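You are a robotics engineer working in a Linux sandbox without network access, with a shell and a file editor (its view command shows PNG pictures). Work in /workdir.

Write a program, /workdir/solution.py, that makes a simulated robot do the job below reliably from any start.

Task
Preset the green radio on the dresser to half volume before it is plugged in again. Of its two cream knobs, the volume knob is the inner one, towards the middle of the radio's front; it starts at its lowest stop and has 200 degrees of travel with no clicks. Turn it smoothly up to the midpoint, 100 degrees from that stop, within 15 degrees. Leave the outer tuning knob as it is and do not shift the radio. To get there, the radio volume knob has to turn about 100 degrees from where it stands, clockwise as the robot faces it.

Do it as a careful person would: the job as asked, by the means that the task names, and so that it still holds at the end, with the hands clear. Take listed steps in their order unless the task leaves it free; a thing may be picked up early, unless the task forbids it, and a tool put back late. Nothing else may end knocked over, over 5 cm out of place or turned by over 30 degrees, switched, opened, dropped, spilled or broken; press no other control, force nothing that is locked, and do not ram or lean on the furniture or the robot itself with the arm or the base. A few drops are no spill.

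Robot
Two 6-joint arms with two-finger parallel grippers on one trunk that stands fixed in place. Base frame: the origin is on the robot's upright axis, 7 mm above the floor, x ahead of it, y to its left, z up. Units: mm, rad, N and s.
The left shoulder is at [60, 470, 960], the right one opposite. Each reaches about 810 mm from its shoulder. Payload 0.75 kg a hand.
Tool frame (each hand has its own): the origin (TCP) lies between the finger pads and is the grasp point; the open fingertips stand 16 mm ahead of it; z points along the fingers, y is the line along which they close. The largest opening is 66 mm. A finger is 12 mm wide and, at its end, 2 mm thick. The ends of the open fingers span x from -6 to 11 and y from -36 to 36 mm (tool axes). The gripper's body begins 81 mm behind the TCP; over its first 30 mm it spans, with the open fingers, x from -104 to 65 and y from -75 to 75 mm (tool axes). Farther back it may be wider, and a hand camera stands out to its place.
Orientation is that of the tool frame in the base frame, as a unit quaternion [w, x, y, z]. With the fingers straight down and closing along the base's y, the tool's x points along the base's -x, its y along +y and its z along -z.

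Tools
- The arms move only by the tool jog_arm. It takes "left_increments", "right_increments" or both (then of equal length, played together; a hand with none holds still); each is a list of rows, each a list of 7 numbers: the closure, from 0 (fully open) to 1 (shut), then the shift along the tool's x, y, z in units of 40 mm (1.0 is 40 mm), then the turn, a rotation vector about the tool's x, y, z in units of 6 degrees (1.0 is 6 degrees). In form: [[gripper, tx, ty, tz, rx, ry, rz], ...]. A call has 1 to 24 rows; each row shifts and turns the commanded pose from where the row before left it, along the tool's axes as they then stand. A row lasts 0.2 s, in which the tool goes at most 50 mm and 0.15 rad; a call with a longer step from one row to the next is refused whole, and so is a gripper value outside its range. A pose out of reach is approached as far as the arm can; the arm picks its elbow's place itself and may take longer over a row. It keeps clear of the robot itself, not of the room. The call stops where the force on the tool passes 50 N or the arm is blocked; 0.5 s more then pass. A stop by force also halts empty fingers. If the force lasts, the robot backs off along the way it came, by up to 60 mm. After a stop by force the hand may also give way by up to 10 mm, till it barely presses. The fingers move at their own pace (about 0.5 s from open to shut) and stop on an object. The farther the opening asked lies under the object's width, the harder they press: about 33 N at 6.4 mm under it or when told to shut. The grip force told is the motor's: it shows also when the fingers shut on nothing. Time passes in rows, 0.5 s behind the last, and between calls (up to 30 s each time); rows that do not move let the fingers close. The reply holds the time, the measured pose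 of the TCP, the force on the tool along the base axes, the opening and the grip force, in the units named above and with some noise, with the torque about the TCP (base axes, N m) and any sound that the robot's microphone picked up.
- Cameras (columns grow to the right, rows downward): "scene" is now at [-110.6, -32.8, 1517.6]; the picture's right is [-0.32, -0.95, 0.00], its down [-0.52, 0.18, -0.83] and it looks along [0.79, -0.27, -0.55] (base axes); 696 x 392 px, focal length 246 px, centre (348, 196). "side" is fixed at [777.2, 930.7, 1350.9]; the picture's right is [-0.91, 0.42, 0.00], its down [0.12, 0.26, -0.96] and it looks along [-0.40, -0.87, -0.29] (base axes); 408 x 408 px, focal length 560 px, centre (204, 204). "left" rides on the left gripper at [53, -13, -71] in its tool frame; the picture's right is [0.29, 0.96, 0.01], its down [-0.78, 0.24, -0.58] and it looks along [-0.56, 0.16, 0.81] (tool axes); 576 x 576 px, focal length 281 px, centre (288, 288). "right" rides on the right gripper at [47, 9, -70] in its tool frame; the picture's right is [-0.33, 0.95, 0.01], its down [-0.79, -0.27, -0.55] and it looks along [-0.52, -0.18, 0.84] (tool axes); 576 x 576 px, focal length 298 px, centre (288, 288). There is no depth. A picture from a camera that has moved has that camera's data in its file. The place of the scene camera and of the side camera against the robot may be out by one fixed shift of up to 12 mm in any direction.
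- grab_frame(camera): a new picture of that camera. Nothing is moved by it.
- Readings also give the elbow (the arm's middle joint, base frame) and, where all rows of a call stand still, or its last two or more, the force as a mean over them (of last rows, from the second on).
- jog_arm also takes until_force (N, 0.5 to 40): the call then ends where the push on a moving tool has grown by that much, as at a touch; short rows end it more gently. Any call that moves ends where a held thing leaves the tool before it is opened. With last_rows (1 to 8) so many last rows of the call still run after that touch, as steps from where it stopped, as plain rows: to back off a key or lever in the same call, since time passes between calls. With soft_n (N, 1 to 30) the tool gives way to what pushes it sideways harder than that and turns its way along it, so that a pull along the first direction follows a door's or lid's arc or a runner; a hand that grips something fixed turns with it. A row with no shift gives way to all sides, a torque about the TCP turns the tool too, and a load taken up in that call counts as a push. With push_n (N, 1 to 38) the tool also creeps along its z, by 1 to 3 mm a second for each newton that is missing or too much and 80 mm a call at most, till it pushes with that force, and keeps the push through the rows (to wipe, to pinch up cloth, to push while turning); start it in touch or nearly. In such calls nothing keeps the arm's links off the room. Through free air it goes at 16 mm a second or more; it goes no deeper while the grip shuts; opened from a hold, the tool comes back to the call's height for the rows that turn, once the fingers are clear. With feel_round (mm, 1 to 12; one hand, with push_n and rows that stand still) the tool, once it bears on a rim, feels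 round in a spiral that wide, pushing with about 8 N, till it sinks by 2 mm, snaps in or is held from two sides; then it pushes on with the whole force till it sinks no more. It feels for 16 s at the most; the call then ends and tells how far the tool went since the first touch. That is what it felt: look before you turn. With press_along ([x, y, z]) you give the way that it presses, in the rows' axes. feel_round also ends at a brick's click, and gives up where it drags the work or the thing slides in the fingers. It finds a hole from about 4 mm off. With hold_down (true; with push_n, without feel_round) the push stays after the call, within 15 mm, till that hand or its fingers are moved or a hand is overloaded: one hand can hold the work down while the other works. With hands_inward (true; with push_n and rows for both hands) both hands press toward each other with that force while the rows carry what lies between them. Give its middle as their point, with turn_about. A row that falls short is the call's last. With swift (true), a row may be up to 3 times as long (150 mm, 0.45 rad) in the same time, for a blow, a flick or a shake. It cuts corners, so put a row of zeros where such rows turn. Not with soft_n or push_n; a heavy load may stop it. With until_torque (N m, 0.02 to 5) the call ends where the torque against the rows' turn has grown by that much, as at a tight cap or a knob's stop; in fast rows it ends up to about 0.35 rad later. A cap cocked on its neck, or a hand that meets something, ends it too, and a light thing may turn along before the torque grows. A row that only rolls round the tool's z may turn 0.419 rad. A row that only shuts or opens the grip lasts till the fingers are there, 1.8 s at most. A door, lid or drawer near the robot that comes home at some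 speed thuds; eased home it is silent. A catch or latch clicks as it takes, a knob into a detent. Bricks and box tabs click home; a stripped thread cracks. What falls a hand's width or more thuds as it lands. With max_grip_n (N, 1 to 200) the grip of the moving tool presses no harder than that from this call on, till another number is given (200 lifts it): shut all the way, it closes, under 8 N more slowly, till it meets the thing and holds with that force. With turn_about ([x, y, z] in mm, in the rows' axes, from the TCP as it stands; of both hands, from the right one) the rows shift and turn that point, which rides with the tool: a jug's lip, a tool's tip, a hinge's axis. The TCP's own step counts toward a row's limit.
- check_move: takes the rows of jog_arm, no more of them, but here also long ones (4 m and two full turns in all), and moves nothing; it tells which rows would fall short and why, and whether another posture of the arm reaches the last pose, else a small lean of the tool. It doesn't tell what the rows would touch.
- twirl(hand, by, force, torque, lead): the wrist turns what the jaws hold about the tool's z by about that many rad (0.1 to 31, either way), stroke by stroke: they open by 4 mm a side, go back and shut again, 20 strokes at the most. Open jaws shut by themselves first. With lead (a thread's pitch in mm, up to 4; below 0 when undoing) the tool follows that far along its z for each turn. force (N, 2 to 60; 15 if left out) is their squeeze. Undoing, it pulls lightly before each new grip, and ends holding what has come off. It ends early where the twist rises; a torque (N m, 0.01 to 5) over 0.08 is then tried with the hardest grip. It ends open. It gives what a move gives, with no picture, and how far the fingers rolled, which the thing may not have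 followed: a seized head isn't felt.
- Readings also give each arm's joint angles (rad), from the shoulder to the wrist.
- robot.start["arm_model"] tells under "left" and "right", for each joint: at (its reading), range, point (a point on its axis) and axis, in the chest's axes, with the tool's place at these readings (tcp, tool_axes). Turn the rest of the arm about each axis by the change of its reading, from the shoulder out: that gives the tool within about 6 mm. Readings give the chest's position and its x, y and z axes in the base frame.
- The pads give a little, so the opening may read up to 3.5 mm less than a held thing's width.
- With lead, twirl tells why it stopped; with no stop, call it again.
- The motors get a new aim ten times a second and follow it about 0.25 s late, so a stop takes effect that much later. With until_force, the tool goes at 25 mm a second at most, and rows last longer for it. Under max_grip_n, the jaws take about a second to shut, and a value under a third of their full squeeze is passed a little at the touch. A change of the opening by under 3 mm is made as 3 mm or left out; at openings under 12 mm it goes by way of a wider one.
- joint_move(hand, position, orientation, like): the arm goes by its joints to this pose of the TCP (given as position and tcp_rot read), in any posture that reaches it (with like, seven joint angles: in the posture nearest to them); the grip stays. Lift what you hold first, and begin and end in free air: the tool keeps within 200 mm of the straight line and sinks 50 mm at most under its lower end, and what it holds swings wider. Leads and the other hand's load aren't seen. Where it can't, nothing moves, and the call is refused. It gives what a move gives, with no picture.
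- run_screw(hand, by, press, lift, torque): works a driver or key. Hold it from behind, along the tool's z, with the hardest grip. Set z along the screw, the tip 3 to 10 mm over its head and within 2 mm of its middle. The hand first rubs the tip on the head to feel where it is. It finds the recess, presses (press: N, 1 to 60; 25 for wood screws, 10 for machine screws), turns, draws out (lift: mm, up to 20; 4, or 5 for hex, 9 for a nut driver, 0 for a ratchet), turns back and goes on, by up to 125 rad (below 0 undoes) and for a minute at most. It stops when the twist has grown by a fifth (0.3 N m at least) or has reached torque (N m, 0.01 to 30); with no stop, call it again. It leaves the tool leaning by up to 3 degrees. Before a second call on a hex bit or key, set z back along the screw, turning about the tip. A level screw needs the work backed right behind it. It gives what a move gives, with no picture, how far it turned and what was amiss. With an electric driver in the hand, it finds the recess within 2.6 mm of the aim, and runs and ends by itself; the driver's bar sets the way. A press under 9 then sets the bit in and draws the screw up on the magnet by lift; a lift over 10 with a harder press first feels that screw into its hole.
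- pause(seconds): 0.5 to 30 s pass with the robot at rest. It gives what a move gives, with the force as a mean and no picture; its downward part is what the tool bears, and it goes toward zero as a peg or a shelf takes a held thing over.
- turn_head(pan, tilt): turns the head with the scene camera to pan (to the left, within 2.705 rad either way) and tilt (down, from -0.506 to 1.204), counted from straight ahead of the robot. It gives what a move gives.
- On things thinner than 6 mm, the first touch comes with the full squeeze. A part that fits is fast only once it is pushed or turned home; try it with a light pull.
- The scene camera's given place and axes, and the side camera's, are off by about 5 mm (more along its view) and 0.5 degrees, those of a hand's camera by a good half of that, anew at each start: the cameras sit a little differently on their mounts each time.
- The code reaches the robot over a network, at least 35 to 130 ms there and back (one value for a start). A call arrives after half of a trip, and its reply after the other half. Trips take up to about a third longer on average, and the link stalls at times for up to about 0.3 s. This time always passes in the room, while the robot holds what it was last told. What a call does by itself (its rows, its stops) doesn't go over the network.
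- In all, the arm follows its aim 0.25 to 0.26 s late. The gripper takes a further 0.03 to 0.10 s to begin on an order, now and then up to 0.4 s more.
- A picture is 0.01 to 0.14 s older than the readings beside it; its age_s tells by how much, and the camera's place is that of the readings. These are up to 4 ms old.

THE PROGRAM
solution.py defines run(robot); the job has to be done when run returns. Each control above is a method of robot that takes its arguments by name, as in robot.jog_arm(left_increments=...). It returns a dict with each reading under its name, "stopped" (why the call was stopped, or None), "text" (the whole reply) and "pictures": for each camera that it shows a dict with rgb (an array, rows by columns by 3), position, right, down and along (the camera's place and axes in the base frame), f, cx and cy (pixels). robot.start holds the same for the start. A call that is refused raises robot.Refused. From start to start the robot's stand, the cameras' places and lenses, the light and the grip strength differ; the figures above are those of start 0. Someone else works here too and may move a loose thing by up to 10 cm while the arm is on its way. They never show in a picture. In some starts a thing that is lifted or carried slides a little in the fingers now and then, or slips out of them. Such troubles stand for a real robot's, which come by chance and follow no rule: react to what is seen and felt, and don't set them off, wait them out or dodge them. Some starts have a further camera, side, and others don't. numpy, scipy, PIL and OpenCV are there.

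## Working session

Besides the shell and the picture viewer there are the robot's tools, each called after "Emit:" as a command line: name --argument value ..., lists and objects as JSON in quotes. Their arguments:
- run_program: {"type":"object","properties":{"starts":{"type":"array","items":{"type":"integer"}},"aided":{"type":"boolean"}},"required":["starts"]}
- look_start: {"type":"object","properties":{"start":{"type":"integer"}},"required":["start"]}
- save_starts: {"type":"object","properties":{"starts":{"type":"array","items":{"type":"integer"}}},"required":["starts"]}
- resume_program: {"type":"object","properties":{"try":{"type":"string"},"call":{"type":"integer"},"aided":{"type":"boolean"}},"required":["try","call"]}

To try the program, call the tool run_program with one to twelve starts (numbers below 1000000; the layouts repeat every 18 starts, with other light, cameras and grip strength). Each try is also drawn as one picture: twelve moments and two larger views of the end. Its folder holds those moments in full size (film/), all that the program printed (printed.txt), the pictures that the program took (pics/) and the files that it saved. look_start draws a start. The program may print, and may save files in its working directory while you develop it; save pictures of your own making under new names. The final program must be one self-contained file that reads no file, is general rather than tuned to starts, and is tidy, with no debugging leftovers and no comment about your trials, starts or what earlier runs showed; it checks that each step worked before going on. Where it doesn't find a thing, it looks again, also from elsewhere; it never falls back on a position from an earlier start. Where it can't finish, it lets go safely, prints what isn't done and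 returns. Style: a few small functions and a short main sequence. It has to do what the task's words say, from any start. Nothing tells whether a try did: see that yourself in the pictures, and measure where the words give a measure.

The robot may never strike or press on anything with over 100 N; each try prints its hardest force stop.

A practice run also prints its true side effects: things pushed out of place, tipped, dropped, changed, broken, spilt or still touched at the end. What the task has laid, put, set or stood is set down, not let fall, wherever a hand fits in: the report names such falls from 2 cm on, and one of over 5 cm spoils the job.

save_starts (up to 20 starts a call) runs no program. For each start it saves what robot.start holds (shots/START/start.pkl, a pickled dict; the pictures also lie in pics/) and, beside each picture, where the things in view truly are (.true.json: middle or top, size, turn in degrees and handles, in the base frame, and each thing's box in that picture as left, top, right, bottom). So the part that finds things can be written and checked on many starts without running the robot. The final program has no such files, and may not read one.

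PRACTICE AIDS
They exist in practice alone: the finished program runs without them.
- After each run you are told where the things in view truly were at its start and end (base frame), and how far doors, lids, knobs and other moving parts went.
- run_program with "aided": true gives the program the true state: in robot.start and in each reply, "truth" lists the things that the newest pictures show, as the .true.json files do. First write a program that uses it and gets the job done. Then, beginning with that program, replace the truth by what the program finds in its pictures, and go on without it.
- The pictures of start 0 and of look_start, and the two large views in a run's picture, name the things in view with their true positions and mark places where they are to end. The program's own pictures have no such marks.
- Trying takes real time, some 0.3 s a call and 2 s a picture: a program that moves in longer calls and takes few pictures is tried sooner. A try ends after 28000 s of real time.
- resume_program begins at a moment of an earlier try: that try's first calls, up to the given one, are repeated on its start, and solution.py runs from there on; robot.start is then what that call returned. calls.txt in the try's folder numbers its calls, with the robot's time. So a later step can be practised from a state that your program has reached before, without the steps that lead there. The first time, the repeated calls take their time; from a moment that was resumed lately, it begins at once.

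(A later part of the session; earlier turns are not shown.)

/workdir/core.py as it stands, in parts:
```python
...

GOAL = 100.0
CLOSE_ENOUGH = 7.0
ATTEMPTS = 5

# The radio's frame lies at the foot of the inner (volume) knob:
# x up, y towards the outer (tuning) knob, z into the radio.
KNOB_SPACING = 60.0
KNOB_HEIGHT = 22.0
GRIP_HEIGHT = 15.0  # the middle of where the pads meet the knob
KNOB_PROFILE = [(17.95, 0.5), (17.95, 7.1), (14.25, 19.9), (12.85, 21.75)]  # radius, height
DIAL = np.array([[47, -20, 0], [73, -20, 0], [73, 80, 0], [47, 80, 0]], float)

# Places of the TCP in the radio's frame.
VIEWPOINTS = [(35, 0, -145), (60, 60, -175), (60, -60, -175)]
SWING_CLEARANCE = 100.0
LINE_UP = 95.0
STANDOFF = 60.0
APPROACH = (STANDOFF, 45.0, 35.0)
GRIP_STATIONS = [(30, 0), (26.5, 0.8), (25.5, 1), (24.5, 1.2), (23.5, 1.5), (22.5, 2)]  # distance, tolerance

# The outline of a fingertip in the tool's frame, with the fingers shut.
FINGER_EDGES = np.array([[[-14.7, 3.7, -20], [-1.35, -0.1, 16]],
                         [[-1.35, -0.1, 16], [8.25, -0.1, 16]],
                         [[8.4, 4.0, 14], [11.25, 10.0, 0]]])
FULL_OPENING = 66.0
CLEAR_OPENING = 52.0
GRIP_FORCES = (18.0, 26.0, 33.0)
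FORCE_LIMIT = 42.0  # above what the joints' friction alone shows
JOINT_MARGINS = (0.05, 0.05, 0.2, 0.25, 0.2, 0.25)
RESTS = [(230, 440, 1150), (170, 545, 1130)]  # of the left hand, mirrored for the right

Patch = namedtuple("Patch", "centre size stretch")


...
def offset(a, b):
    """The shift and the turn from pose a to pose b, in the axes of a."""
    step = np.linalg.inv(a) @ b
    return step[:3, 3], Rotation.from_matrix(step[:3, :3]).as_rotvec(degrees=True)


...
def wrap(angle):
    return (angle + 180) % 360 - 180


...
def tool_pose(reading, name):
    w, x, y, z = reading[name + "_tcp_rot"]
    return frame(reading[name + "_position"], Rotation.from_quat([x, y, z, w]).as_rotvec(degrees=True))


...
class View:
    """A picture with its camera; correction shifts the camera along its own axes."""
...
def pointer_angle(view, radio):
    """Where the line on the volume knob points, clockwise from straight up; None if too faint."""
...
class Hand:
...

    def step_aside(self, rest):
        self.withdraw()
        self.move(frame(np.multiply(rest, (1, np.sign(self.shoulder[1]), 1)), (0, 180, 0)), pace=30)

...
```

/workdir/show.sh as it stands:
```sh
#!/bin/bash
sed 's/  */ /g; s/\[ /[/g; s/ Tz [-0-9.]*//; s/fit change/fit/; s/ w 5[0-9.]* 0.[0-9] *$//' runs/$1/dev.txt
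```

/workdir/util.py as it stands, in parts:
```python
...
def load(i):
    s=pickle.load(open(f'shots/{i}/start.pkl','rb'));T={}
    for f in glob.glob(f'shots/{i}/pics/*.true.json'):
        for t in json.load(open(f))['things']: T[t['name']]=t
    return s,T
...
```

Emit:
run_program --starts '[720008,26,8,7,23]'

```text
start 720008: the program ran to its end; ended at 93 s after 73 calls; force stops 0; side effects: none; picture: runs/014_start720008/film.png
truly, at the start (base frame, mm): radio volume knob middle [579.0, -108.0, 950.0], turned to 0.0 degrees (shut 0.0, open 200.0); radio tuning knob middle [552.0, -162.0, 950.0], turned to 0.0 degrees (shut 0.0, open 280.0); kitchen radio middle [647.0, -107.0, 973.0], turned -117.0 degrees; radio cord middle [663.0, -255.0, 907.0]
truly, at the end (base frame, mm): radio volume knob middle [580.0, -107.0, 950.0], turned to 99.9 degrees (shut 0.0, open 200.0)
truly, parts that move: radio volume knob turns from 0 (shut) to 200 (open) degrees: 0 at the start, 0 to 99.9 on the way, 99.9 at the end; radio tuning knob turns from 0 (shut) to 280 (open) degrees: 0 at the start, 0 to 0 on the way, 0 at the end; left dresser drawer slides from 0 (shut) to 323 (open) mm: 0 at the start, 0 to 0 on the way, 0 at the end
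FAULT right+lost
Attempt 1 of 5 ended early: injected.
Done: the volume knob stands 100 degrees from its stop, going by its pointer.

start 26: the program ran to its end; ended at 91 s after 69 calls; force stops 0; side effects: none; picture: runs/014_start26/film.png
truly, at the start (base frame, mm): radio volume knob middle [579.0, -108.0, 950.0], turned to 0.0 degrees (shut 0.0, open 200.0); radio tuning knob middle [552.0, -162.0, 950.0], turned to 0.0 degrees (shut 0.0, open 280.0); kitchen radio middle [647.0, -107.0, 973.0], turned -117.0 degrees; radio cord middle [656.0, -239.0, 907.0]; radio plug middle [655.0, -300.0, 904.0], turned 160.0 degrees; left dresser drawer middle [691.0, -278.0, 771.0], slid to 0.0 (shut 0.0, open 323.0)
truly, at the end (base frame, mm): radio volume knob middle [580.0, -107.0, 950.0], turned to 100.0 degrees (shut 0.0, open 200.0)
truly, parts that move: radio volume knob turns from 0 (shut) to 200 (open) degrees: 0 at the start, 0 to 100 on the way, 100 at the end; radio tuning knob turns from 0 (shut) to 280 (open) degrees: 0 at the start, 0 to 0 on the way, 0 at the end; left dresser drawer slides from 0 (shut) to 323 (open) mm: 0 at the start, 0 to 0 on the way, 0 at the end
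FAULT right+lost
Attempt 1 of 5 ended early: injected.
Done: the volume knob stands 100 degrees from its stop, going by its pointer.

start 8: the program ran to its end; ended at 65 s after 50 calls; force stops 0; side effects: none; picture: runs/014_start8/film.png
truly, at the start (base frame, mm): radio volume knob middle [579.0, -108.0, 950.0], turned to 0.0 degrees (shut 0.0, open 200.0); radio tuning knob middle [552.0, -162.0, 950.0], turned to 0.0 degrees (shut 0.0, open 280.0); kitchen radio middle [647.0, -107.0, 973.0], turned -117.0 degrees; radio cord middle [658.0, -242.0, 907.0]; radio plug middle [658.0, -305.0, 904.0], turned 160.0 degrees
truly, at the end (base frame, mm): radio volume knob middle [579.0, -108.0, 950.0], turned to 99.6 degrees (shut 0.0, open 200.0); green rechargeable cell middle [592.0, -584.0, 909.0], turned -97.0 degrees
truly, parts that move: radio volume knob turns from 0 (shut) to 200 (open) degrees: 0 at the start, 0 to 99.6 on the way, 99.6 at the end; radio tuning knob turns from 0 (shut) to 280 (open) degrees: 0 at the start, 0 to 0 on the way, 0 at the end; left dresser drawer slides from 0 (shut) to 323 (open) mm: 0 at the start, 0 to 0 on the way, 0 at the end
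FAULT right
Done: the volume knob stands 97 degrees from its stop, going by its pointer.

start 7: the program ran to its end; ended at 96 s after 71 calls; force stops 0; side effects: none; picture: runs/014_start7/film.png
truly, at the start (base frame, mm): radio volume knob middle [468.0, 410.0, 962.0], turned to 0.0 degrees (shut 0.0, open 200.0); kitchen radio middle [508.0, 465.0, 984.0], turned -63.0 degrees; radio tuning knob middle [495.0, 356.0, 962.0], turned to 0.0 degrees (shut 0.0, open 280.0); radio cord middle [640.0, 389.0, 918.0]; radio plug middle [716.0, 365.0, 915.0], turned -133.0 degrees; cream mug middle [723.0, 584.0, 1299.0], turned -59.0 degrees; left dresser drawer middle [671.0, 398.0, 782.0], slid to 0.0 (shut 0.0, open 323.0)
truly, at the end (base frame, mm): radio volume knob middle [468.0, 409.0, 962.0], turned to 99.6 degrees (shut 0.0, open 200.0); kitchen radio middle [508.0, 465.0, 984.0], turned -63.0 degrees; radio tuning knob middle [495.0, 356.0, 962.0], turned to 0.0 degrees (shut 0.0, open 280.0)
truly, parts that move: radio volume knob turns from 0 (shut) to 200 (open) degrees: 0 at the start, 0 to 99.6 on the way, 99.6 at the end; radio tuning knob turns from 0 (shut) to 280 (open) degrees: 0 at the start, 0 to 0 on the way, 0 at the end; left dresser drawer slides from 0 (shut) to 323 (open) mm: 0 at the start, 0 to 0 on the way, 0 at the end
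FAULT lost
Attempt 1 of 5 ended early: injected.
Done: the volume knob stands 98 degrees from its stop, going by its pointer.

start 23: the program ran to its end; ended at 98 s after 69 calls; force stops 0; side effects: none; picture: runs/014_start23/film.png
truly, at the start (base frame, mm): radio volume knob middle [626.0, -68.0, 957.0], turned to 0.0 degrees (shut 0.0, open 200.0); radio tuning knob middle [605.0, -124.0, 957.0], turned to 0.0 degrees (shut 0.0, open 280.0); kitchen radio middle [694.0, -59.0, 980.0], turned -111.0 degrees; radio cord middle [728.0, -208.0, 914.0]
truly, at the end (base frame, mm): radio volume knob middle [626.0, -68.0, 957.0], turned to 99.7 degrees (shut 0.0, open 200.0)
truly, parts that move: radio volume knob turns from 0 (shut) to 200 (open) degrees: 0 at the start, 0 to 99.7 on the way, 99.7 at the end; radio tuning knob turns from 0 (shut) to 280 (open) degrees: 0 at the start, 0 to 0 on the way, 0 at the end; left dresser drawer slides from 0 (shut) to 323 (open) mm: 0 at the start, 0 to 0 on the way, 0 at the end
FAULT lost
Attempt 1 of 5 ended early: injected.
Done: the volume knob stands 99 degrees from its stop, going by its pointer.
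```

```bash
cd /workdir && sed -i 's/^SWING_CLEARANCE = 100.0/SWING_CLEARANCE = 80.0/' core.py && cat core.py devtail.py > solution.py && cat > summ.py <<'EOF'
import pickle,glob,sys,numpy as np
from core import *
np.set_printoptions(precision=1,suppress=True,linewidth=200)
for d in sorted(glob.glob('runs/%s_*'%sys.argv[1])):
    L=pickle.load(open(d+'/log.pkl','rb')); radio=None; lat=[]; sag=[]; F=0; grip=None; none=0; after=False
    for n,k,r in L[1:]:
        if n=='fit':
            if r is None: none+=1
            else: radio=r
        if n=='joint_move': h=k['hand']
        if n=='jog_arm' and radio is not None and h+'_increments' in k:
            s,t=offset(radio,tool_pose(r,h))
            if 'max_grip_n' in k: grip=(prev,t,np.degrees(r[h+'_joint angles'][1]),r[h+'_width']); after=True
            if s[2]>-40: (sag if after else lat).append(np.linalg.norm(s[:2])); F=max(F,0 if after else np.linalg.norm(r[h+'_wrist_force']))
            prev=s
    print(d[14:],h[0],'stray %.1f sag %.0f F %.0f'%(max(lat),max(sag),F),'grip',grip[0],'tilt %.0f'%np.linalg.norm(grip[1][:2]),'j2 %.0f w %.1f'%grip[2:],'lost',none)
EOF
python summ.py 014
```

```text
23 l stray 0.6 sag 22 F 28 grip [ -0.6   0.1 -26.3] tilt 0 j2 66 w 32.0 lost 0
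26 r stray 3.5 sag 6 F 28 grip [ -0.2  -0.4 -26.4] tilt 0 j2 58 w 31.5 lost 0
7 l stray 3.0 sag 4 F 12 grip [  0.5   0.5 -25.5] tilt 0 j2 16 w 32.5 lost 0
720008 r stray 4.8 sag 7 F 27 grip [ -0.4  -0.1 -23.8] tilt 0 j2 58 w 32.7 lost 0
8 r stray 5.2 sag 6 F 28 grip [  0.3  -0.2 -27. ] tilt 0 j2 58 w 32.0 lost 0
```

Emit:
run_program --starts '[720008,180008,270008,450005,630005,810007,900007,111111,222223,333337,444449,555559]'

```text
start 720008: the program ran to its end; ended at 67 s after 50 calls; force stops 0; side effects: none; picture: runs/015_start720008/film.png
truly, at the start (base frame, mm): radio volume knob middle [579.0, -108.0, 950.0], turned to 0.0 degrees (shut 0.0, open 200.0); radio tuning knob middle [552.0, -162.0, 950.0], turned to 0.0 degrees (shut 0.0, open 280.0); kitchen radio middle [647.0, -107.0, 973.0], turned -117.0 degrees; radio cord middle [663.0, -255.0, 907.0]
truly, at the end (base frame, mm): radio volume knob middle [579.0, -109.0, 950.0], turned to 99.1 degrees (shut 0.0, open 200.0)
truly, parts that move: radio volume knob turns from 0 (shut) to 200 (open) degrees: 0 at the start, 0 to 99.2 on the way, 99.1 at the end; radio tuning knob turns from 0 (shut) to 280 (open) degrees: 0 at the start, 0 to 0 on the way, 0 at the end; left dresser drawer slides from 0 (shut) to 323 (open) mm: 0 at the start, 0 to 0 on the way, 0 at the end
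Done: the volume knob stands 98 degrees from its stop, going by its pointer.

start 180008: the program ran to its end; ended at 69 s after 54 calls; force stops 0; side effects: none; picture: runs/015_start180008/film.png
truly, at the start (base frame, mm): radio volume knob middle [579.0, -108.0, 950.0], turned to 0.0 degrees (shut 0.0, open 200.0); radio tuning knob middle [552.0, -162.0, 950.0], turned to 0.0 degrees (shut 0.0, open 280.0); kitchen radio middle [647.0, -107.0, 973.0], turned -117.0 degrees; radio cord middle [659.0, -244.0, 907.0]
truly, at the end (base frame, mm): radio volume knob middle [579.0, -109.0, 950.0], turned to 99.5 degrees (shut 0.0, open 200.0)
truly, parts that move: radio volume knob turns from 0 (shut) to 200 (open) degrees: 0 at the start, 0 to 99.5 on the way, 99.5 at the end; radio tuning knob turns from 0 (shut) to 280 (open) degrees: 0 at the start, 0 to 0 on the way, 0 at the end; left dresser drawer slides from 0 (shut) to 323 (open) mm: 0 at the start, 0 to 0 on the way, 0 at the end
Done: the volume knob stands 99 degrees from its stop, going by its pointer.

start 270008: the program ran to its end; ended at 71 s after 50 calls; force stops 0; side effects: none; picture: runs/015_start270008/film.png
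truly, at the start (base frame, mm): radio volume knob middle [579.0, -108.0, 950.0], turned to 0.0 degrees (shut 0.0, open 200.0); radio tuning knob middle [552.0, -162.0, 950.0], turned to 0.0 degrees (shut 0.0, open 280.0); kitchen radio middle [647.0, -107.0, 973.0], turned -117.0 degrees; radio cord middle [659.0, -245.0, 907.0]; radio plug middle [662.0, -310.0, 904.0], turned 161.0 degrees; left dresser drawer middle [691.0, -278.0, 771.0], slid to 0.0 (shut 0.0, open 323.0); green rechargeable cell middle [592.0, -584.0, 909.0], turned -97.0 degrees
truly, at the end (base frame, mm): radio volume knob middle [579.0, -109.0, 950.0], turned to 98.4 degrees (shut 0.0, open 200.0)
truly, parts that move: radio volume knob turns from 0 (shut) to 200 (open) degrees: 0 at the start, 0 to 98.4 on the way, 98.4 at the end; radio tuning knob turns from 0 (shut) to 280 (open) degrees: 0 at the start, 0 to 0 on the way, 0 at the end; left dresser drawer slides from 0 (shut) to 323 (open) mm: 0 at the start, 0 to 0 on the way, 0 at the end
Done: the volume knob stands 96 degrees from its stop, going by its pointer.

start 450005: the program ran to its end; ended at 67 s after 52 calls; force stops 0; side effects: none; picture: runs/015_start450005/film.png
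truly, at the start (base frame, mm): radio volume knob middle [626.0, -68.0, 957.0], turned to 0.0 degrees (shut 0.0, open 200.0); radio tuning knob middle [605.0, -124.0, 957.0], turned to 0.0 degrees (shut 0.0, open 280.0); kitchen radio middle [694.0, -59.0, 980.0], turned -111.0 degrees; radio cord middle [728.0, -208.0, 914.0]; radio plug middle [762.0, -280.0, 911.0], turned 180.0 degrees; green rechargeable cell middle [689.0, -539.0, 916.0], turned -91.0 degrees
truly, at the end (base frame, mm): radio volume knob middle [627.0, -69.0, 957.0], turned to 105.4 degrees (shut 0.0, open 200.0)
truly, parts that move: radio volume knob turns from 0 (shut) to 200 (open) degrees: 0 at the start, 0 to 105.4 on the way, 105.4 at the end; radio tuning knob turns from 0 (shut) to 280 (open) degrees: 0 at the start, 0 to 0 on the way, 0 at the end; left dresser drawer slides from 0 (shut) to 323 (open) mm: 0 at the start, 0 to 0 on the way, 0 at the end
Done: the volume knob stands 104 degrees from its stop, going by its pointer.

start 630005: the program ran to its end; ended at 66 s after 50 calls; force stops 0; side effects: none; picture: runs/015_start630005/film.png
truly, at the start (base frame, mm): radio volume knob middle [626.0, -68.0, 957.0], turned to 0.0 degrees (shut 0.0, open 200.0); radio tuning knob middle [605.0, -124.0, 957.0], turned to 0.0 degrees (shut 0.0, open 280.0); kitchen radio middle [694.0, -59.0, 980.0], turned -111.0 degrees; radio cord middle [728.0, -208.0, 914.0]
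truly, at the end (base frame, mm): radio volume knob middle [627.0, -69.0, 957.0], turned to 100.7 degrees (shut 0.0, open 200.0)
truly, parts that move: radio volume knob turns from 0 (shut) to 200 (open) degrees: 0 at the start, 0 to 100.7 on the way, 100.7 at the end; radio tuning knob turns from 0 (shut) to 280 (open) degrees: 0 at the start, 0 to 0 on the way, 0 at the end; left dresser drawer slides from 0 (shut) to 323 (open) mm: 0 at the start, 0 to 0 on the way, 0 at the end
Done: the volume knob stands 98 degrees from its stop, going by its pointer.

start 810007: the program ran to its end; ended at 66 s after 50 calls; force stops 0; side effects: none; picture: runs/015_start810007/film.png
truly, at the start (base frame, mm): radio volume knob middle [468.0, 410.0, 962.0], turned to 0.0 degrees (shut 0.0, open 200.0); kitchen radio middle [508.0, 465.0, 984.0], turned -63.0 degrees; radio tuning knob middle [495.0, 356.0, 962.0], turned to 0.0 degrees (shut 0.0, open 280.0); radio cord middle [640.0, 389.0, 918.0]; cream mug middle [723.0, 584.0, 1299.0], turned -59.0 degrees; blue mug middle [683.0, 712.0, 1299.0], turned -7.0 degrees
truly, at the end (base frame, mm): radio volume knob middle [468.0, 410.0, 962.0], turned to 99.7 degrees (shut 0.0, open 200.0); kitchen radio middle [508.0, 465.0, 984.0], turned -63.0 degrees; radio tuning knob middle [495.0, 356.0, 962.0], turned to 0.0 degrees (shut 0.0, open 280.0)
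truly, parts that move: radio volume knob turns from 0 (shut) to 200 (open) degrees: 0 at the start, 0 to 99.7 on the way, 99.7 at the end; radio tuning knob turns from 0 (shut) to 280 (open) degrees: 0 at the start, 0 to 0 on the way, 0 at the end; left dresser drawer slides from 0 (shut) to 323 (open) mm: 0 at the start, 0 to 0 on the way, 0 at the end
Done: the volume knob stands 98 degrees from its stop, going by its pointer.

start 900007: the program ran to its end; ended at 67 s after 50 calls; force stops 0; side effects: none; picture: runs/015_start900007/film.png
truly, at the start (base frame, mm): radio volume knob middle [468.0, 410.0, 962.0], turned to 0.0 degrees (shut 0.0, open 200.0)
truly, at the end (base frame, mm): radio volume knob middle [469.0, 409.0, 962.0], turned to 99.6 degrees (shut 0.0, open 200.0); kitchen radio middle [508.0, 465.0, 984.0], turned -63.0 degrees; radio tuning knob middle [496.0, 356.0, 962.0], turned to 0.0 degrees (shut 0.0, open 280.0)
truly, parts that move: radio volume knob turns from 0 (shut) to 200 (open) degrees: 0 at the start, 0 to 99.6 on the way, 99.6 at the end; radio tuning knob turns from 0 (shut) to 280 (open) degrees: 0 at the start, 0 to 0 on the way, 0 at the end; left dresser drawer slides from 0 (shut) to 323 (open) mm: 0 at the start, 0 to 0 on the way, 0 at the end
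Done: the volume knob stands 100 degrees from its stop, going by its pointer.

start 111111: the program ran to its end; ended at 68 s after 50 calls; force stops 0; side effects: none; picture: runs/015_start111111/film.png
truly, at the start (base frame, mm): radio volume knob middle [567.0, 50.0, 960.0], turned to 0.0 degrees (shut 0.0, open 200.0); radio tuning knob middle [550.0, -7.0, 960.0], turned to 0.0 degrees (shut 0.0, open 280.0); kitchen radio middle [634.0, 64.0, 983.0], turned -107.0 degrees; radio cord middle [674.0, -72.0, 917.0]
truly, at the end (base frame, mm): radio volume knob middle [567.0, 50.0, 960.0], turned to 100.0 degrees (shut 0.0, open 200.0)
truly, parts that move: radio volume knob turns from 0 (shut) to 200 (open) degrees: 0 at the start, 0 to 100 on the way, 100 at the end; radio tuning knob turns from 0 (shut) to 280 (open) degrees: 0 at the start, 0 to 0 on the way, 0 at the end; left dresser drawer slides from 0 (shut) to 323 (open) mm: 0 at the start, 0 to 0 on the way, 0 at the end
Done: the volume knob stands 94 degrees from its stop, going by its pointer.

start 222223: the program ran to its end; ended at 69 s after 52 calls; force stops 0; side effects: none; picture: runs/015_start222223/film.png
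truly, at the start (base frame, mm): radio volume knob middle [563.0, 12.0, 964.0], turned to 0.0 degrees (shut 0.0, open 200.0); radio tuning knob middle [545.0, -46.0, 964.0], turned to 0.0 degrees (shut 0.0, open 280.0); kitchen radio middle [630.0, 24.0, 986.0], turned -107.0 degrees; radio cord middle [673.0, -122.0, 920.0]; radio plug middle [710.0, -192.0, 917.0], turned -177.0 degrees
truly, at the end (base frame, mm): radio volume knob middle [563.0, 11.0, 964.0], turned to 99.8 degrees (shut 0.0, open 200.0)
truly, parts that move: radio volume knob turns from 0 (shut) to 200 (open) degrees: 0 at the start, 0 to 99.8 on the way, 99.8 at the end; radio tuning knob turns from 0 (shut) to 280 (open) degrees: 0 at the start, 0 to 0 on the way, 0 at the end; left dresser drawer slides from 0 (shut) to 323 (open) mm: 0 at the start, 0 to 0 on the way, 0 at the end
Done: the volume knob stands 100 degrees from its stop, going by its pointer.

start 333337: the program ran to its end; ended at 68 s after 52 calls; force stops 0; side effects: none; picture: runs/015_start333337/film.png
truly, at the start (base frame, mm): radio volume knob middle [563.0, 12.0, 964.0], turned to 0.0 degrees (shut 0.0, open 200.0); radio tuning knob middle [545.0, -46.0, 964.0], turned to 0.0 degrees (shut 0.0, open 280.0); kitchen radio middle [630.0, 24.0, 986.0], turned -107.0 degrees; radio cord middle [673.0, -122.0, 920.0]
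truly, at the end (base frame, mm): radio volume knob middle [563.0, 11.0, 964.0], turned to 99.1 degrees (shut 0.0, open 200.0)
truly, parts that move: radio volume knob turns from 0 (shut) to 200 (open) degrees: 0 at the start, 0 to 99.1 on the way, 99.1 at the end; radio tuning knob turns from 0 (shut) to 280 (open) degrees: 0 at the start, 0 to 0 on the way, 0 at the end; left dresser drawer slides from 0 (shut) to 323 (open) mm: 0 at the start, 0 to 0 on the way, 0 at the end
Done: the volume knob stands 99 degrees from its stop, going by its pointer.

start 444449: the program ran to its end; ended at 70 s after 50 calls; force stops 0; side effects: none; picture: runs/015_start444449/film.png
truly, at the start (base frame, mm): radio volume knob middle [572.0, -39.0, 960.0], turned to 0.0 degrees (shut 0.0, open 200.0); radio tuning knob middle [551.0, -96.0, 960.0], turned to 0.0 degrees (shut 0.0, open 280.0); kitchen radio middle [640.0, -30.0, 982.0], turned -110.0 degrees; radio cord middle [669.0, -166.0, 917.0]; radio plug middle [703.0, -232.0, 913.0], turned -176.0 degrees
truly, at the end (base frame, mm): radio volume knob middle [573.0, -41.0, 960.0], turned to 99.8 degrees (shut 0.0, open 200.0)
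truly, parts that move: radio volume knob turns from 0 (shut) to 200 (open) degrees: 0 at the start, 0 to 99.8 on the way, 99.8 at the end; radio tuning knob turns from 0 (shut) to 280 (open) degrees: 0 at the start, 0 to 0 on the way, 0 at the end; left dresser drawer slides from 0 (shut) to 323 (open) mm: 0 at the start, 0 to 0 on the way, 0 at the end
Done: the volume knob stands 99 degrees from its stop, going by its pointer.

start 555559: the program ran to its end; ended at 64 s after 50 calls; force stops 0; side effects: none; picture: runs/015_start555559/film.png
truly, at the start (base frame, mm): radio volume knob middle [468.0, 410.0, 962.0], turned to 0.0 degrees (shut 0.0, open 200.0); kitchen radio middle [508.0, 465.0, 984.0], turned -63.0 degrees; radio tuning knob middle [495.0, 356.0, 962.0], turned to 0.0 degrees (shut 0.0, open 280.0); radio cord middle [640.0, 389.0, 918.0]
truly, at the end (base frame, mm): radio volume knob middle [469.0, 409.0, 962.0], turned to 99.8 degrees (shut 0.0, open 200.0); kitchen radio middle [508.0, 465.0, 984.0], turned -63.0 degrees; radio tuning knob middle [496.0, 356.0, 962.0], turned to 0.0 degrees (shut 0.0, open 280.0)
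truly, parts that move: radio volume knob turns from 0 (shut) to 200 (open) degrees: 0 at the start, 0 to 99.8 on the way, 99.8 at the end; radio tuning knob turns from 0 (shut) to 280 (open) degrees: 0 at the start, 0 to 0 on the way, 0 at the end; left dresser drawer slides from 0 (shut) to 323 (open) mm: 0 at the start, 0 to 0 on the way, 0 at the end
Done: the volume knob stands 102 degrees from its stop, going by its pointer.
```

```bash
cd /workdir && python summ.py 015
```

```text
111111 l stray 0.9 sag 12 F 17 grip [  0.1   0.2 -26.2] tilt 0 j2 41 w 32.2 lost 0
180008 l stray 1.5 sag 21 F 27 grip [ -0.   -0.3 -25.7] tilt 1 j2 64 w 32.2 lost 0
222223 l stray 1.2 sag 14 F 21 grip [ -0.4  -0.1 -26. ] tilt 0 j2 43 w 32.1 lost 0
270008 l stray 1.3 sag 15 F 28 grip [ -0.2   0.1 -26.8] tilt 0 j2 64 w 31.9 lost 0
333337 l stray 1.6 sag 9 F 20 grip [ -0.5   0.  -25.9] tilt 1 j2 43 w 32.4 lost 0
444449 l stray 1.3 sag 15 F 24 grip [  0.1  -0.1 -26.9] tilt 0 j2 52 w 32.0 lost 0
450005 l stray 0.9 sag 20 F 29 grip [ -0.6  -0.2 -25.5] tilt 0 j2 67 w 32.5 lost 0
555559 l stray 3.2 sag 5 F 12 grip [  0.2  -0.  -26.9] tilt 0 j2 16 w 31.9 lost 0
630005 l stray 1.6 sag 16 F 28 grip [ -0.7  -0.  -26.9] tilt 0 j2 67 w 31.8 lost 0
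720008 l stray 1.4 sag 17 F 27 grip [ -0.3  -0.5 -26.2] tilt 0 j2 64 w 32.3 lost 0
810007 l stray 1.3 sag 5 F 12 grip [ -0.6  -0.1 -27. ] tilt 0 j2 16 w 32.0 lost 0
900007 l stray 3.1 sag 6 F 12 grip [  0.5  -0.2 -26.9] tilt 0 j2 16 w 32.0 lost 0
```

```bash
cd /workdir && ./show.sh 015_start450005 | grep -v fit | sed -n '14,31p'; ./show.sh 015_start111111 | grep -o 'ptr.*' | tr '\n' ' '; echo; ./show.sh 014_start23 | grep -v fit | tail -21 | head -14
```

```text
30.8 jog l 2 [0.4 -0.6 -26.3] [0. 0.2 -49.9] F [-19.2 20.1 6.3]
31.9 jog l 2 [-0.6 -0.2 -25.5] [0.1 0.3 -49.9] F [-19.1 19.1 5.9]
34.3 jog l 5 [-1.4 1.4 -25.3] [-0.2 0.1 -50.2] F [7.2 -11.5 0.8] w 32.5 15.6 [51. 67. 0. 35. -110. 35. -18.]
39.7 jog l 24 [-2.1 -1.7 -24.2] [0.1 0.1 49.8] F [-10.4 12.3 5.6] w 32.1 15.5 
41.4 jog l 5 [-2.6 -1.9 -24.2] [0.2 -0. 50.1] F [-14.7 16.6 4.8]
43.7 jog l 8 [-1.1 -1.3 -23.8] [-0.1 -0. 0.3] F [-3.7 3.6 3.3]
45.2 jog l 5 [-1.1 -1.3 -23.8] [0.1 -0.1 0.1] F [1.2 -1.5 3.2]
46.2 jog l 2 [-4. -1.2 -24.2] [-0.1 -0.3 0. ] F [7.7 -6.7 2.1]
47.1 jog l 2 [-10. -1.7 -25.2] [-0. -0.8 0.5] F [13. -12.1 -2.4]
48.0 jog l 2 [-19.7 -1.9 -27.1] [-0.1 -2. 1.2] F [5.1 -5.1 -6.8]
49.0 jog l 2 [-8.4 -1.6 -28.5] [0. -2. 1.4] F [16.4 -18.6 -10.4]
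49.9 jog l 2 [-2.4 -0.6 -30.9] [-0.1 -2. 1.3] F [21.5 -22.9 -10.5]
51.0 jog l 2 [-2. -0.6 -33.3] [-0.1 -2.2 1.4] F [21.3 -22.4 -9.9]
51.9 jog l 2 [0.2 -1.5 -36.7] [-0.1 -2.1 1.3] F [19. -20.9 -10. ]
52.9 jog l 2 [-0.6 -1.3 -40. ] [-0.1 -2.1 1.3] F [20.5 -23.1 -9.2]
53.8 jog l 2 [0.3 -0.2 -43.8] [-0.1 -2.1 1.3] F [19.9 -22.7 -8.8]
54.8 jog l 2 [-0.1 -1.3 -48. ] [-0.2 -2.1 1.3] F [20.4 -23.9 -8.9]
57.3 jog l 10 [2.2 -2.6 -59.4] [0.4 0.1 49.7] F [14.3 -16.3 -8.4]
ptr None ptr 9 ptr 2 ptr 5 ptr 3 ptr 358 ptr 0 ptr 359 ptr 359 ptr 356 ptr 98 ptr 99 
63.3 jog l 5 [-0.8 0.3 -26.2] [-0.2 -0.1 -49.9] F [-7.5 6. 3.7] w 32.0 16.3 [51. 66. 0. 37. -111. 35. -18.]
68.7 jog l 24 [-0.9 -0.3 -25.8] [-0.1 0.1 49.7] F [-12.1 11.6 5.1] w 32.0 15.9 
70.5 jog l 5 [-1.1 -0.3 -25.8] [-0.1 0.1 49.9] F [-11.9 12.2 4.5]
72.8 jog l 8 [-1.3 -0.6 -25.5] [0.1 -0.2 0.2] F [-14.5 15.8 5. ]
74.4 jog l 5 [-1.2 -0.6 -25.5] [-0. -0.2 0.1] F [-15.3 16.3 7.2]
75.4 jog l 2 [-0.5 -0.7 -25.7] [0.1 -0. -0.1] F [1.4 0. 3.2]
76.4 jog l 2 [-5.6 -0.8 -26.6] [-0. -0.3 0.1] F [7.4 -8. -0.9]
77.5 jog l 2 [-12. -1.3 -27.8] [0. -0.9 0.5] F [13.1 -13.7 -3.1]
78.5 jog l 2 [-21.5 0.5 -30.7] [-0.2 -2. 1.2] F [21.5 -22.4 -10.9]
79.5 jog l 2 [-4.8 -1. -32.4] [0.1 -1.8 1.1] F [20. -21.9 -10.6]
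80.5 jog l 2 [-2.2 -0.5 -35.2] [-0.1 -2.1 1.3] F [21.7 -22.8 -8.8]
81.6 jog l 2 [-1.2 -1.1 -38.3] [-0.1 -2.1 1.3] F [21.3 -23.6 -10.1]
82.6 jog l 2 [0.4 0.4 -41. ] [-0.1 -2. 1.3] F [21.5 -23. -9.3]
83.6 jog l 2 [-0.6 -1.2 -45.2] [-0.1 -2.1 1.3] F [20.4 -22.8 -9.1]
```

```bash
cd /workdir && cat > t31.py <<'EOF'
import pickle,glob,sys,numpy as np,core
from core import *
np.set_printoptions(precision=1,suppress=True,linewidth=200)
D=[]
for d in sorted(glob.glob('runs/015_*')+glob.glob('runs/008_*')+glob.glob('runs/014_*')):
    if '450005' in d: continue
    L=pickle.load(open(d+'/log.pkl','rb')); true=0
    for n,k,r in L[1:]:
        if n=='grab_frame': cam,pic=list(r['pictures'].items())[0]
        if n=='jog_arm':
            last=r
            if 'max_grip_n' in k: true=99.6
        if n=='fit' and r is not None and cam!='scene':
            s,t=offset(r,tool_pose(last,cam))
            if -66<s[2]<-54: v=View(pic); v.pose=k['cam']; D.append((v,r,true,round(t[2]/25)*25))
for h in (21.6,22,22.3,22.6,23):
    core.KNOB_HEIGHT=h; E={}; none=0
    for v,r,true,roll in D:
        a=pointer_angle(v,r)
        if a is None: none+=1
        else: E.setdefault((true,roll),[]).append(wrap(a-true))
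    print(h,'none',none,*['%s %.1f±%.1f'%(k,np.mean(e),np.std(e)) for k,e in sorted(E.items())],sep=' | ')
EOF
python t31.py
```

```text
21.6 | none | 0 | (0, -50) -0.0±1.6 | (0, 0) 0.0±0.0 | (0, 25) 1.2±1.9 | (0, 50) 0.9±1.8 | (99.6, 25) 0.4±1.1 | (99.6, 50) 1.0±1.4
22 | none | 0 | (0, -50) -0.5±1.7 | (0, 0) 0.0±0.0 | (0, 25) 1.1±2.0 | (0, 50) 1.0±1.8 | (99.6, 25) 0.1±1.2 | (99.6, 50) 0.7±1.3
22.3 | none | 0 | (0, -50) -0.9±1.7 | (0, 0) -1.0±0.0 | (0, 25) 1.2±2.1 | (0, 50) 1.2±1.7 | (99.6, 25) -0.1±1.2 | (99.6, 50) 0.4±1.2
22.6 | none | 0 | (0, -50) -1.2±1.7 | (0, 0) -1.0±0.0 | (0, 25) 1.3±2.0 | (0, 50) 1.4±1.8 | (99.6, 25) -0.3±1.1 | (99.6, 50) 0.2±1.4
23 | none | 0 | (0, -50) -1.8±2.0 | (0, 0) 0.0±0.0 | (0, 25) 1.4±2.2 | (0, 50) 1.8±1.8 | (99.6, 25) -0.6±1.0 | (99.6, 50) -0.3±1.4
```

```bash
cd /workdir && python - <<'EOF'
s=open('core.py').read()
a=s.index('GOAL = 100.0'); b=s.index('Patch = namedtuple')
s=s[:a]+'''GOAL = 100.0
CLOSE_ENOUGH = 7.0
ATTEMPTS = 5

# The radio's frame lies at the foot of the inner (volume) knob:
# x up, y towards the outer (tuning) knob, z into the radio.
KNOB_SPACING = 60.0
KNOB_HEIGHT = 22.0
GRIP_HEIGHT = 15.0  # the middle of where the pads meet the knob
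KNOB_PROFILE = [(17.95, 0.5), (17.95, 7.1), (14.25, 19.9), (12.85, 21.75)]  # radius, height
DIAL = np.array([[47, -20, 0], [73, -20, 0], [73, 80, 0], [47, 80, 0]], float)

# Places of the TCP in the radio's frame, and its distances from the radio's front.
VIEWPOINTS = [(35, 0, -145), (60, 60, -175), (60, -60, -175)]
SWING_CLEARANCE = 80.0
LINE_UP = 95.0
STANDOFF = 60.0
APPROACH = (STANDOFF, 45.0, 35.0)
GRIP_STATIONS = [(30, 0), (26.5, 0.8), (25.5, 1), (24.5, 1.2), (23.5, 1.5), (22.5, 2)]  # distance, tolerance

# The outline of a fingertip in the tool's frame, with the fingers shut.
FINGER_EDGES = np.array([[[-14.7, 3.7, -20], [-1.35, -0.1, 16]],
                         [[-1.35, -0.1, 16], [8.25, -0.1, 16]],
                         [[8.4, 4.0, 14], [11.25, 10.0, 0]]])

FULL_OPENING = 66.0
CLEAR_OPENING = 52.0  # clears the volume knob and keeps off the tuning knob
GRIP_FORCES = (18.0, 26.0, 33.0)
FORCE_LIMIT = 42.0  # above the joints' friction, which is part of the force reading
JOINT_MARGINS = (0.05, 0.05, 0.2, 0.25, 0.2, 0.25)
RESTS = [(230, 440, 1150), (170, 545, 1130)]  # of the left hand, mirrored for the right

'''+s[b:]
s=s.replace('''    def step_aside(self, rest):
''','''    def step_aside(self, rest):
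        """Fold the arm by its shoulder, out of the head camera's view of the dresser."""
''')
open('core.py','w').write(s)
import ast,re
t=ast.parse(s)
names=[n.name for n in ast.walk(t) if isinstance(n,(ast.FunctionDef,ast.ClassDef))]+re.findall(r'^([A-Z_]+) =',s,re.M)
print('unused:',[n for n in names if len(re.findall(r'\b'+n+r'\b',s))<2])
EOF
cp core.py solution.py; grep -n -i 'open(\|pickle\|truth\|debug\|print' solution.py; awk 'length>115' solution.py; sed -n '/^class Hand/,/^# -* the job/p' solution.py | sed -n '1,130p'
```

```text
unused: ['run']
603:            print(f"The radio seems to have shifted by {moved:.0f} mm.")
611:    print(f"{verdict}: the volume knob stands {progress.turned:.0f} degrees from its stop, going by {source}.")
627:            print(f"Attempt {attempt + 1} of {ATTEMPTS} ended early: {trouble}.")
632:        print(f"The hand is not back at rest: {trouble}.")
class Hand:
    """One arm with its gripper and camera."""

    def __init__(self, robot, name):
        self.robot, self.name, self.reading = robot, name, robot.start
        self.model = robot.start["arm_model"][name]
        self.chest = frame_of_axes(robot.start["chest position"], robot.start["chest axes"])
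        self.shoulder = place(self.chest, self.model["point"][1])
        self.opening = FULL_OPENING
        self.correction = np.zeros(3)
        self.mid_roll = 0.0  # halfway through the stroke
        self.lean = 0.0  # sideways and down, to gain reach
        self.trail = []  # postures passed since the place of rest
        self.outings = 0

    @property
    def pose(self):
        return tool_pose(self.reading, self.name)

    @property
    def width(self):
        return self.reading[self.name + "_width"]

    @property
    def joints(self):
        return self.reading[self.name + "_joint angles"]

    @property
    def force(self):
        return np.linalg.norm(self.reading[self.name + "_wrist_force"])

    def viewpoint(self, radio, spot):
        return radio @ frame(spot, (0, 0, self.mid_roll))

    def on_axis(self, radio, distance, roll=0.0):
        """The pose that points at the volume knob, that far from the radio's front."""
        grip = radio @ frame((0, 0, -GRIP_HEIGHT), (self.lean, -abs(self.lean), 0))
        return grip @ frame((0, 0, GRIP_HEIGHT - distance), (0, 0, self.mid_roll + roll))

    def look(self):
        return View(self.robot.grab_frame(camera=self.name)["pictures"][self.name], self.correction)

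    def calibrate(self, views):
        start = self.robot.start
        mount, tool = View(start["pictures"][self.name]), tool_pose(start, self.name)
        self.correction = camera_correction(mount, tool, self.width, views)

    def take(self, reading):
        self.reading = reading
        if reading["stopped"]:
            raise Setback(f"the {self.name} arm was stopped: {reading['stopped']}")

    def jog(self, steps, **options):
        """Play steps of shift and turn, each along the tool's axes as they then stand."""
        closure = 1 - self.opening / FULL_OPENING
        rows = [[closure, *np.divide(step, (40, 40, 40, 6, 6, 6)).tolist()] for step in steps]
        for first in range(0, len(rows), 24):
            self.take(self.robot.jog_arm(**{self.name + "_increments": rows[first:first + 24]}, **options))

    def move(self, target, pace=8.0):
        """Go straight to target at pace mm a row, and come to rest."""
        shift, turn = offset(self.pose, target)
        count = int(max(np.linalg.norm(shift) / pace, np.linalg.norm(turn) / 6)) + 1
        steps = [np.r_[place(frame(turn=-turn * i / count), shift), turn] / count for i in range(count)]
        self.jog(steps + [np.zeros(6)])
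        shift, turn = offset(self.pose, target)
        if np.linalg.norm(shift) > 45 or np.linalg.norm(turn) > 12:
            raise Setback(f"the {self.name} hand fell short of its aim")

    def nudge(self, line, ahead):
        """Take a small step along the fingers and steer back onto the z axis of the pose line."""
        shift, _ = offset(self.pose, line)
        self.jog([np.r_[0.8 * shift[:2], ahead, 0, 0, 0], np.zeros(6)])

    def roll(self, angle, count):
        """Turn about the fingers' axis in count rows that ease in and out."""
        shares = np.sin(np.linspace(0, np.pi, count + 2)[1:-1]) ** 0.5
        self.jog([(0, 0, 0, 0, 0, step) for step in angle * shares / shares.sum()])

    def open_to(self, opening, **options):
        self.opening = opening
        self.jog(np.zeros((5, 6)), **options)

    def swing(self, joints):
        target = self.pose_at(joints)
        x, y, z, w = Rotation.from_matrix(target[:3, :3]).as_quat().tolist()
        self.take(self.robot.joint_move(hand=self.name, position=target[:3, 3].tolist(),
                                        orientation=[w, x, y, z], like=joints.tolist()))

    def route(self, joints):
        """Postures from here to joints: the arm pans while still folded, then unfolds in two legs."""
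        panned = np.r_[joints[0], self.joints[1:]]
        return np.vstack([self.joints, np.linspace(panned, joints, 3)])

    def clearance(self, route, radio):
        """How near the TCP comes to the plane of the radio's front on route."""
        postures = np.vstack(np.linspace(route[:-1], route[1:], 8))
        return min(-offset(radio, self.pose_at(joints))[0][2] for joints in postures)

    def reach_out(self, route):
        self.outings += 1
        self.trail = [route[0]]
        for joints in route[1:]:
            self.swing(joints)
            self.trail.append(joints)

    def withdraw(self):
        """Return to the place of rest by the way the hand came."""
        if len(self.trail) > 1:
            self.opening = FULL_OPENING
            self.move(self.pose_at(self.trail[-1]), pace=15)
        while len(self.trail) > 1:
            self.swing(self.trail[-2])
            self.trail.pop()

    def step_aside(self, rest):
        """Fold the arm by its shoulder, out of the head camera's view of the dresser."""
        self.withdraw()
        self.move(frame(np.multiply(rest, (1, np.sign(self.shoulder[1]), 1)), (0, 180, 0)), pace=30)

    def pose_at(self, joints):
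        pose = self.chest
        for axis, point, at, angle in zip(self.model["axis"], self.model["point"], self.model["at"], joints):
            pose = pose @ frame(point, np.degrees(angle - at) * np.array(axis)) @ frame(np.negative(point))
        return pose @ frame_of_axes(self.model["tcp"], self.model["tool_axes"])

    def postures(self, targets, wrist):
        """Joint angles that lead through targets well within the joints' ranges, or None."""
        low, high = np.transpose(self.model["range"])
        moving = np.eye(7)[high > low]
```

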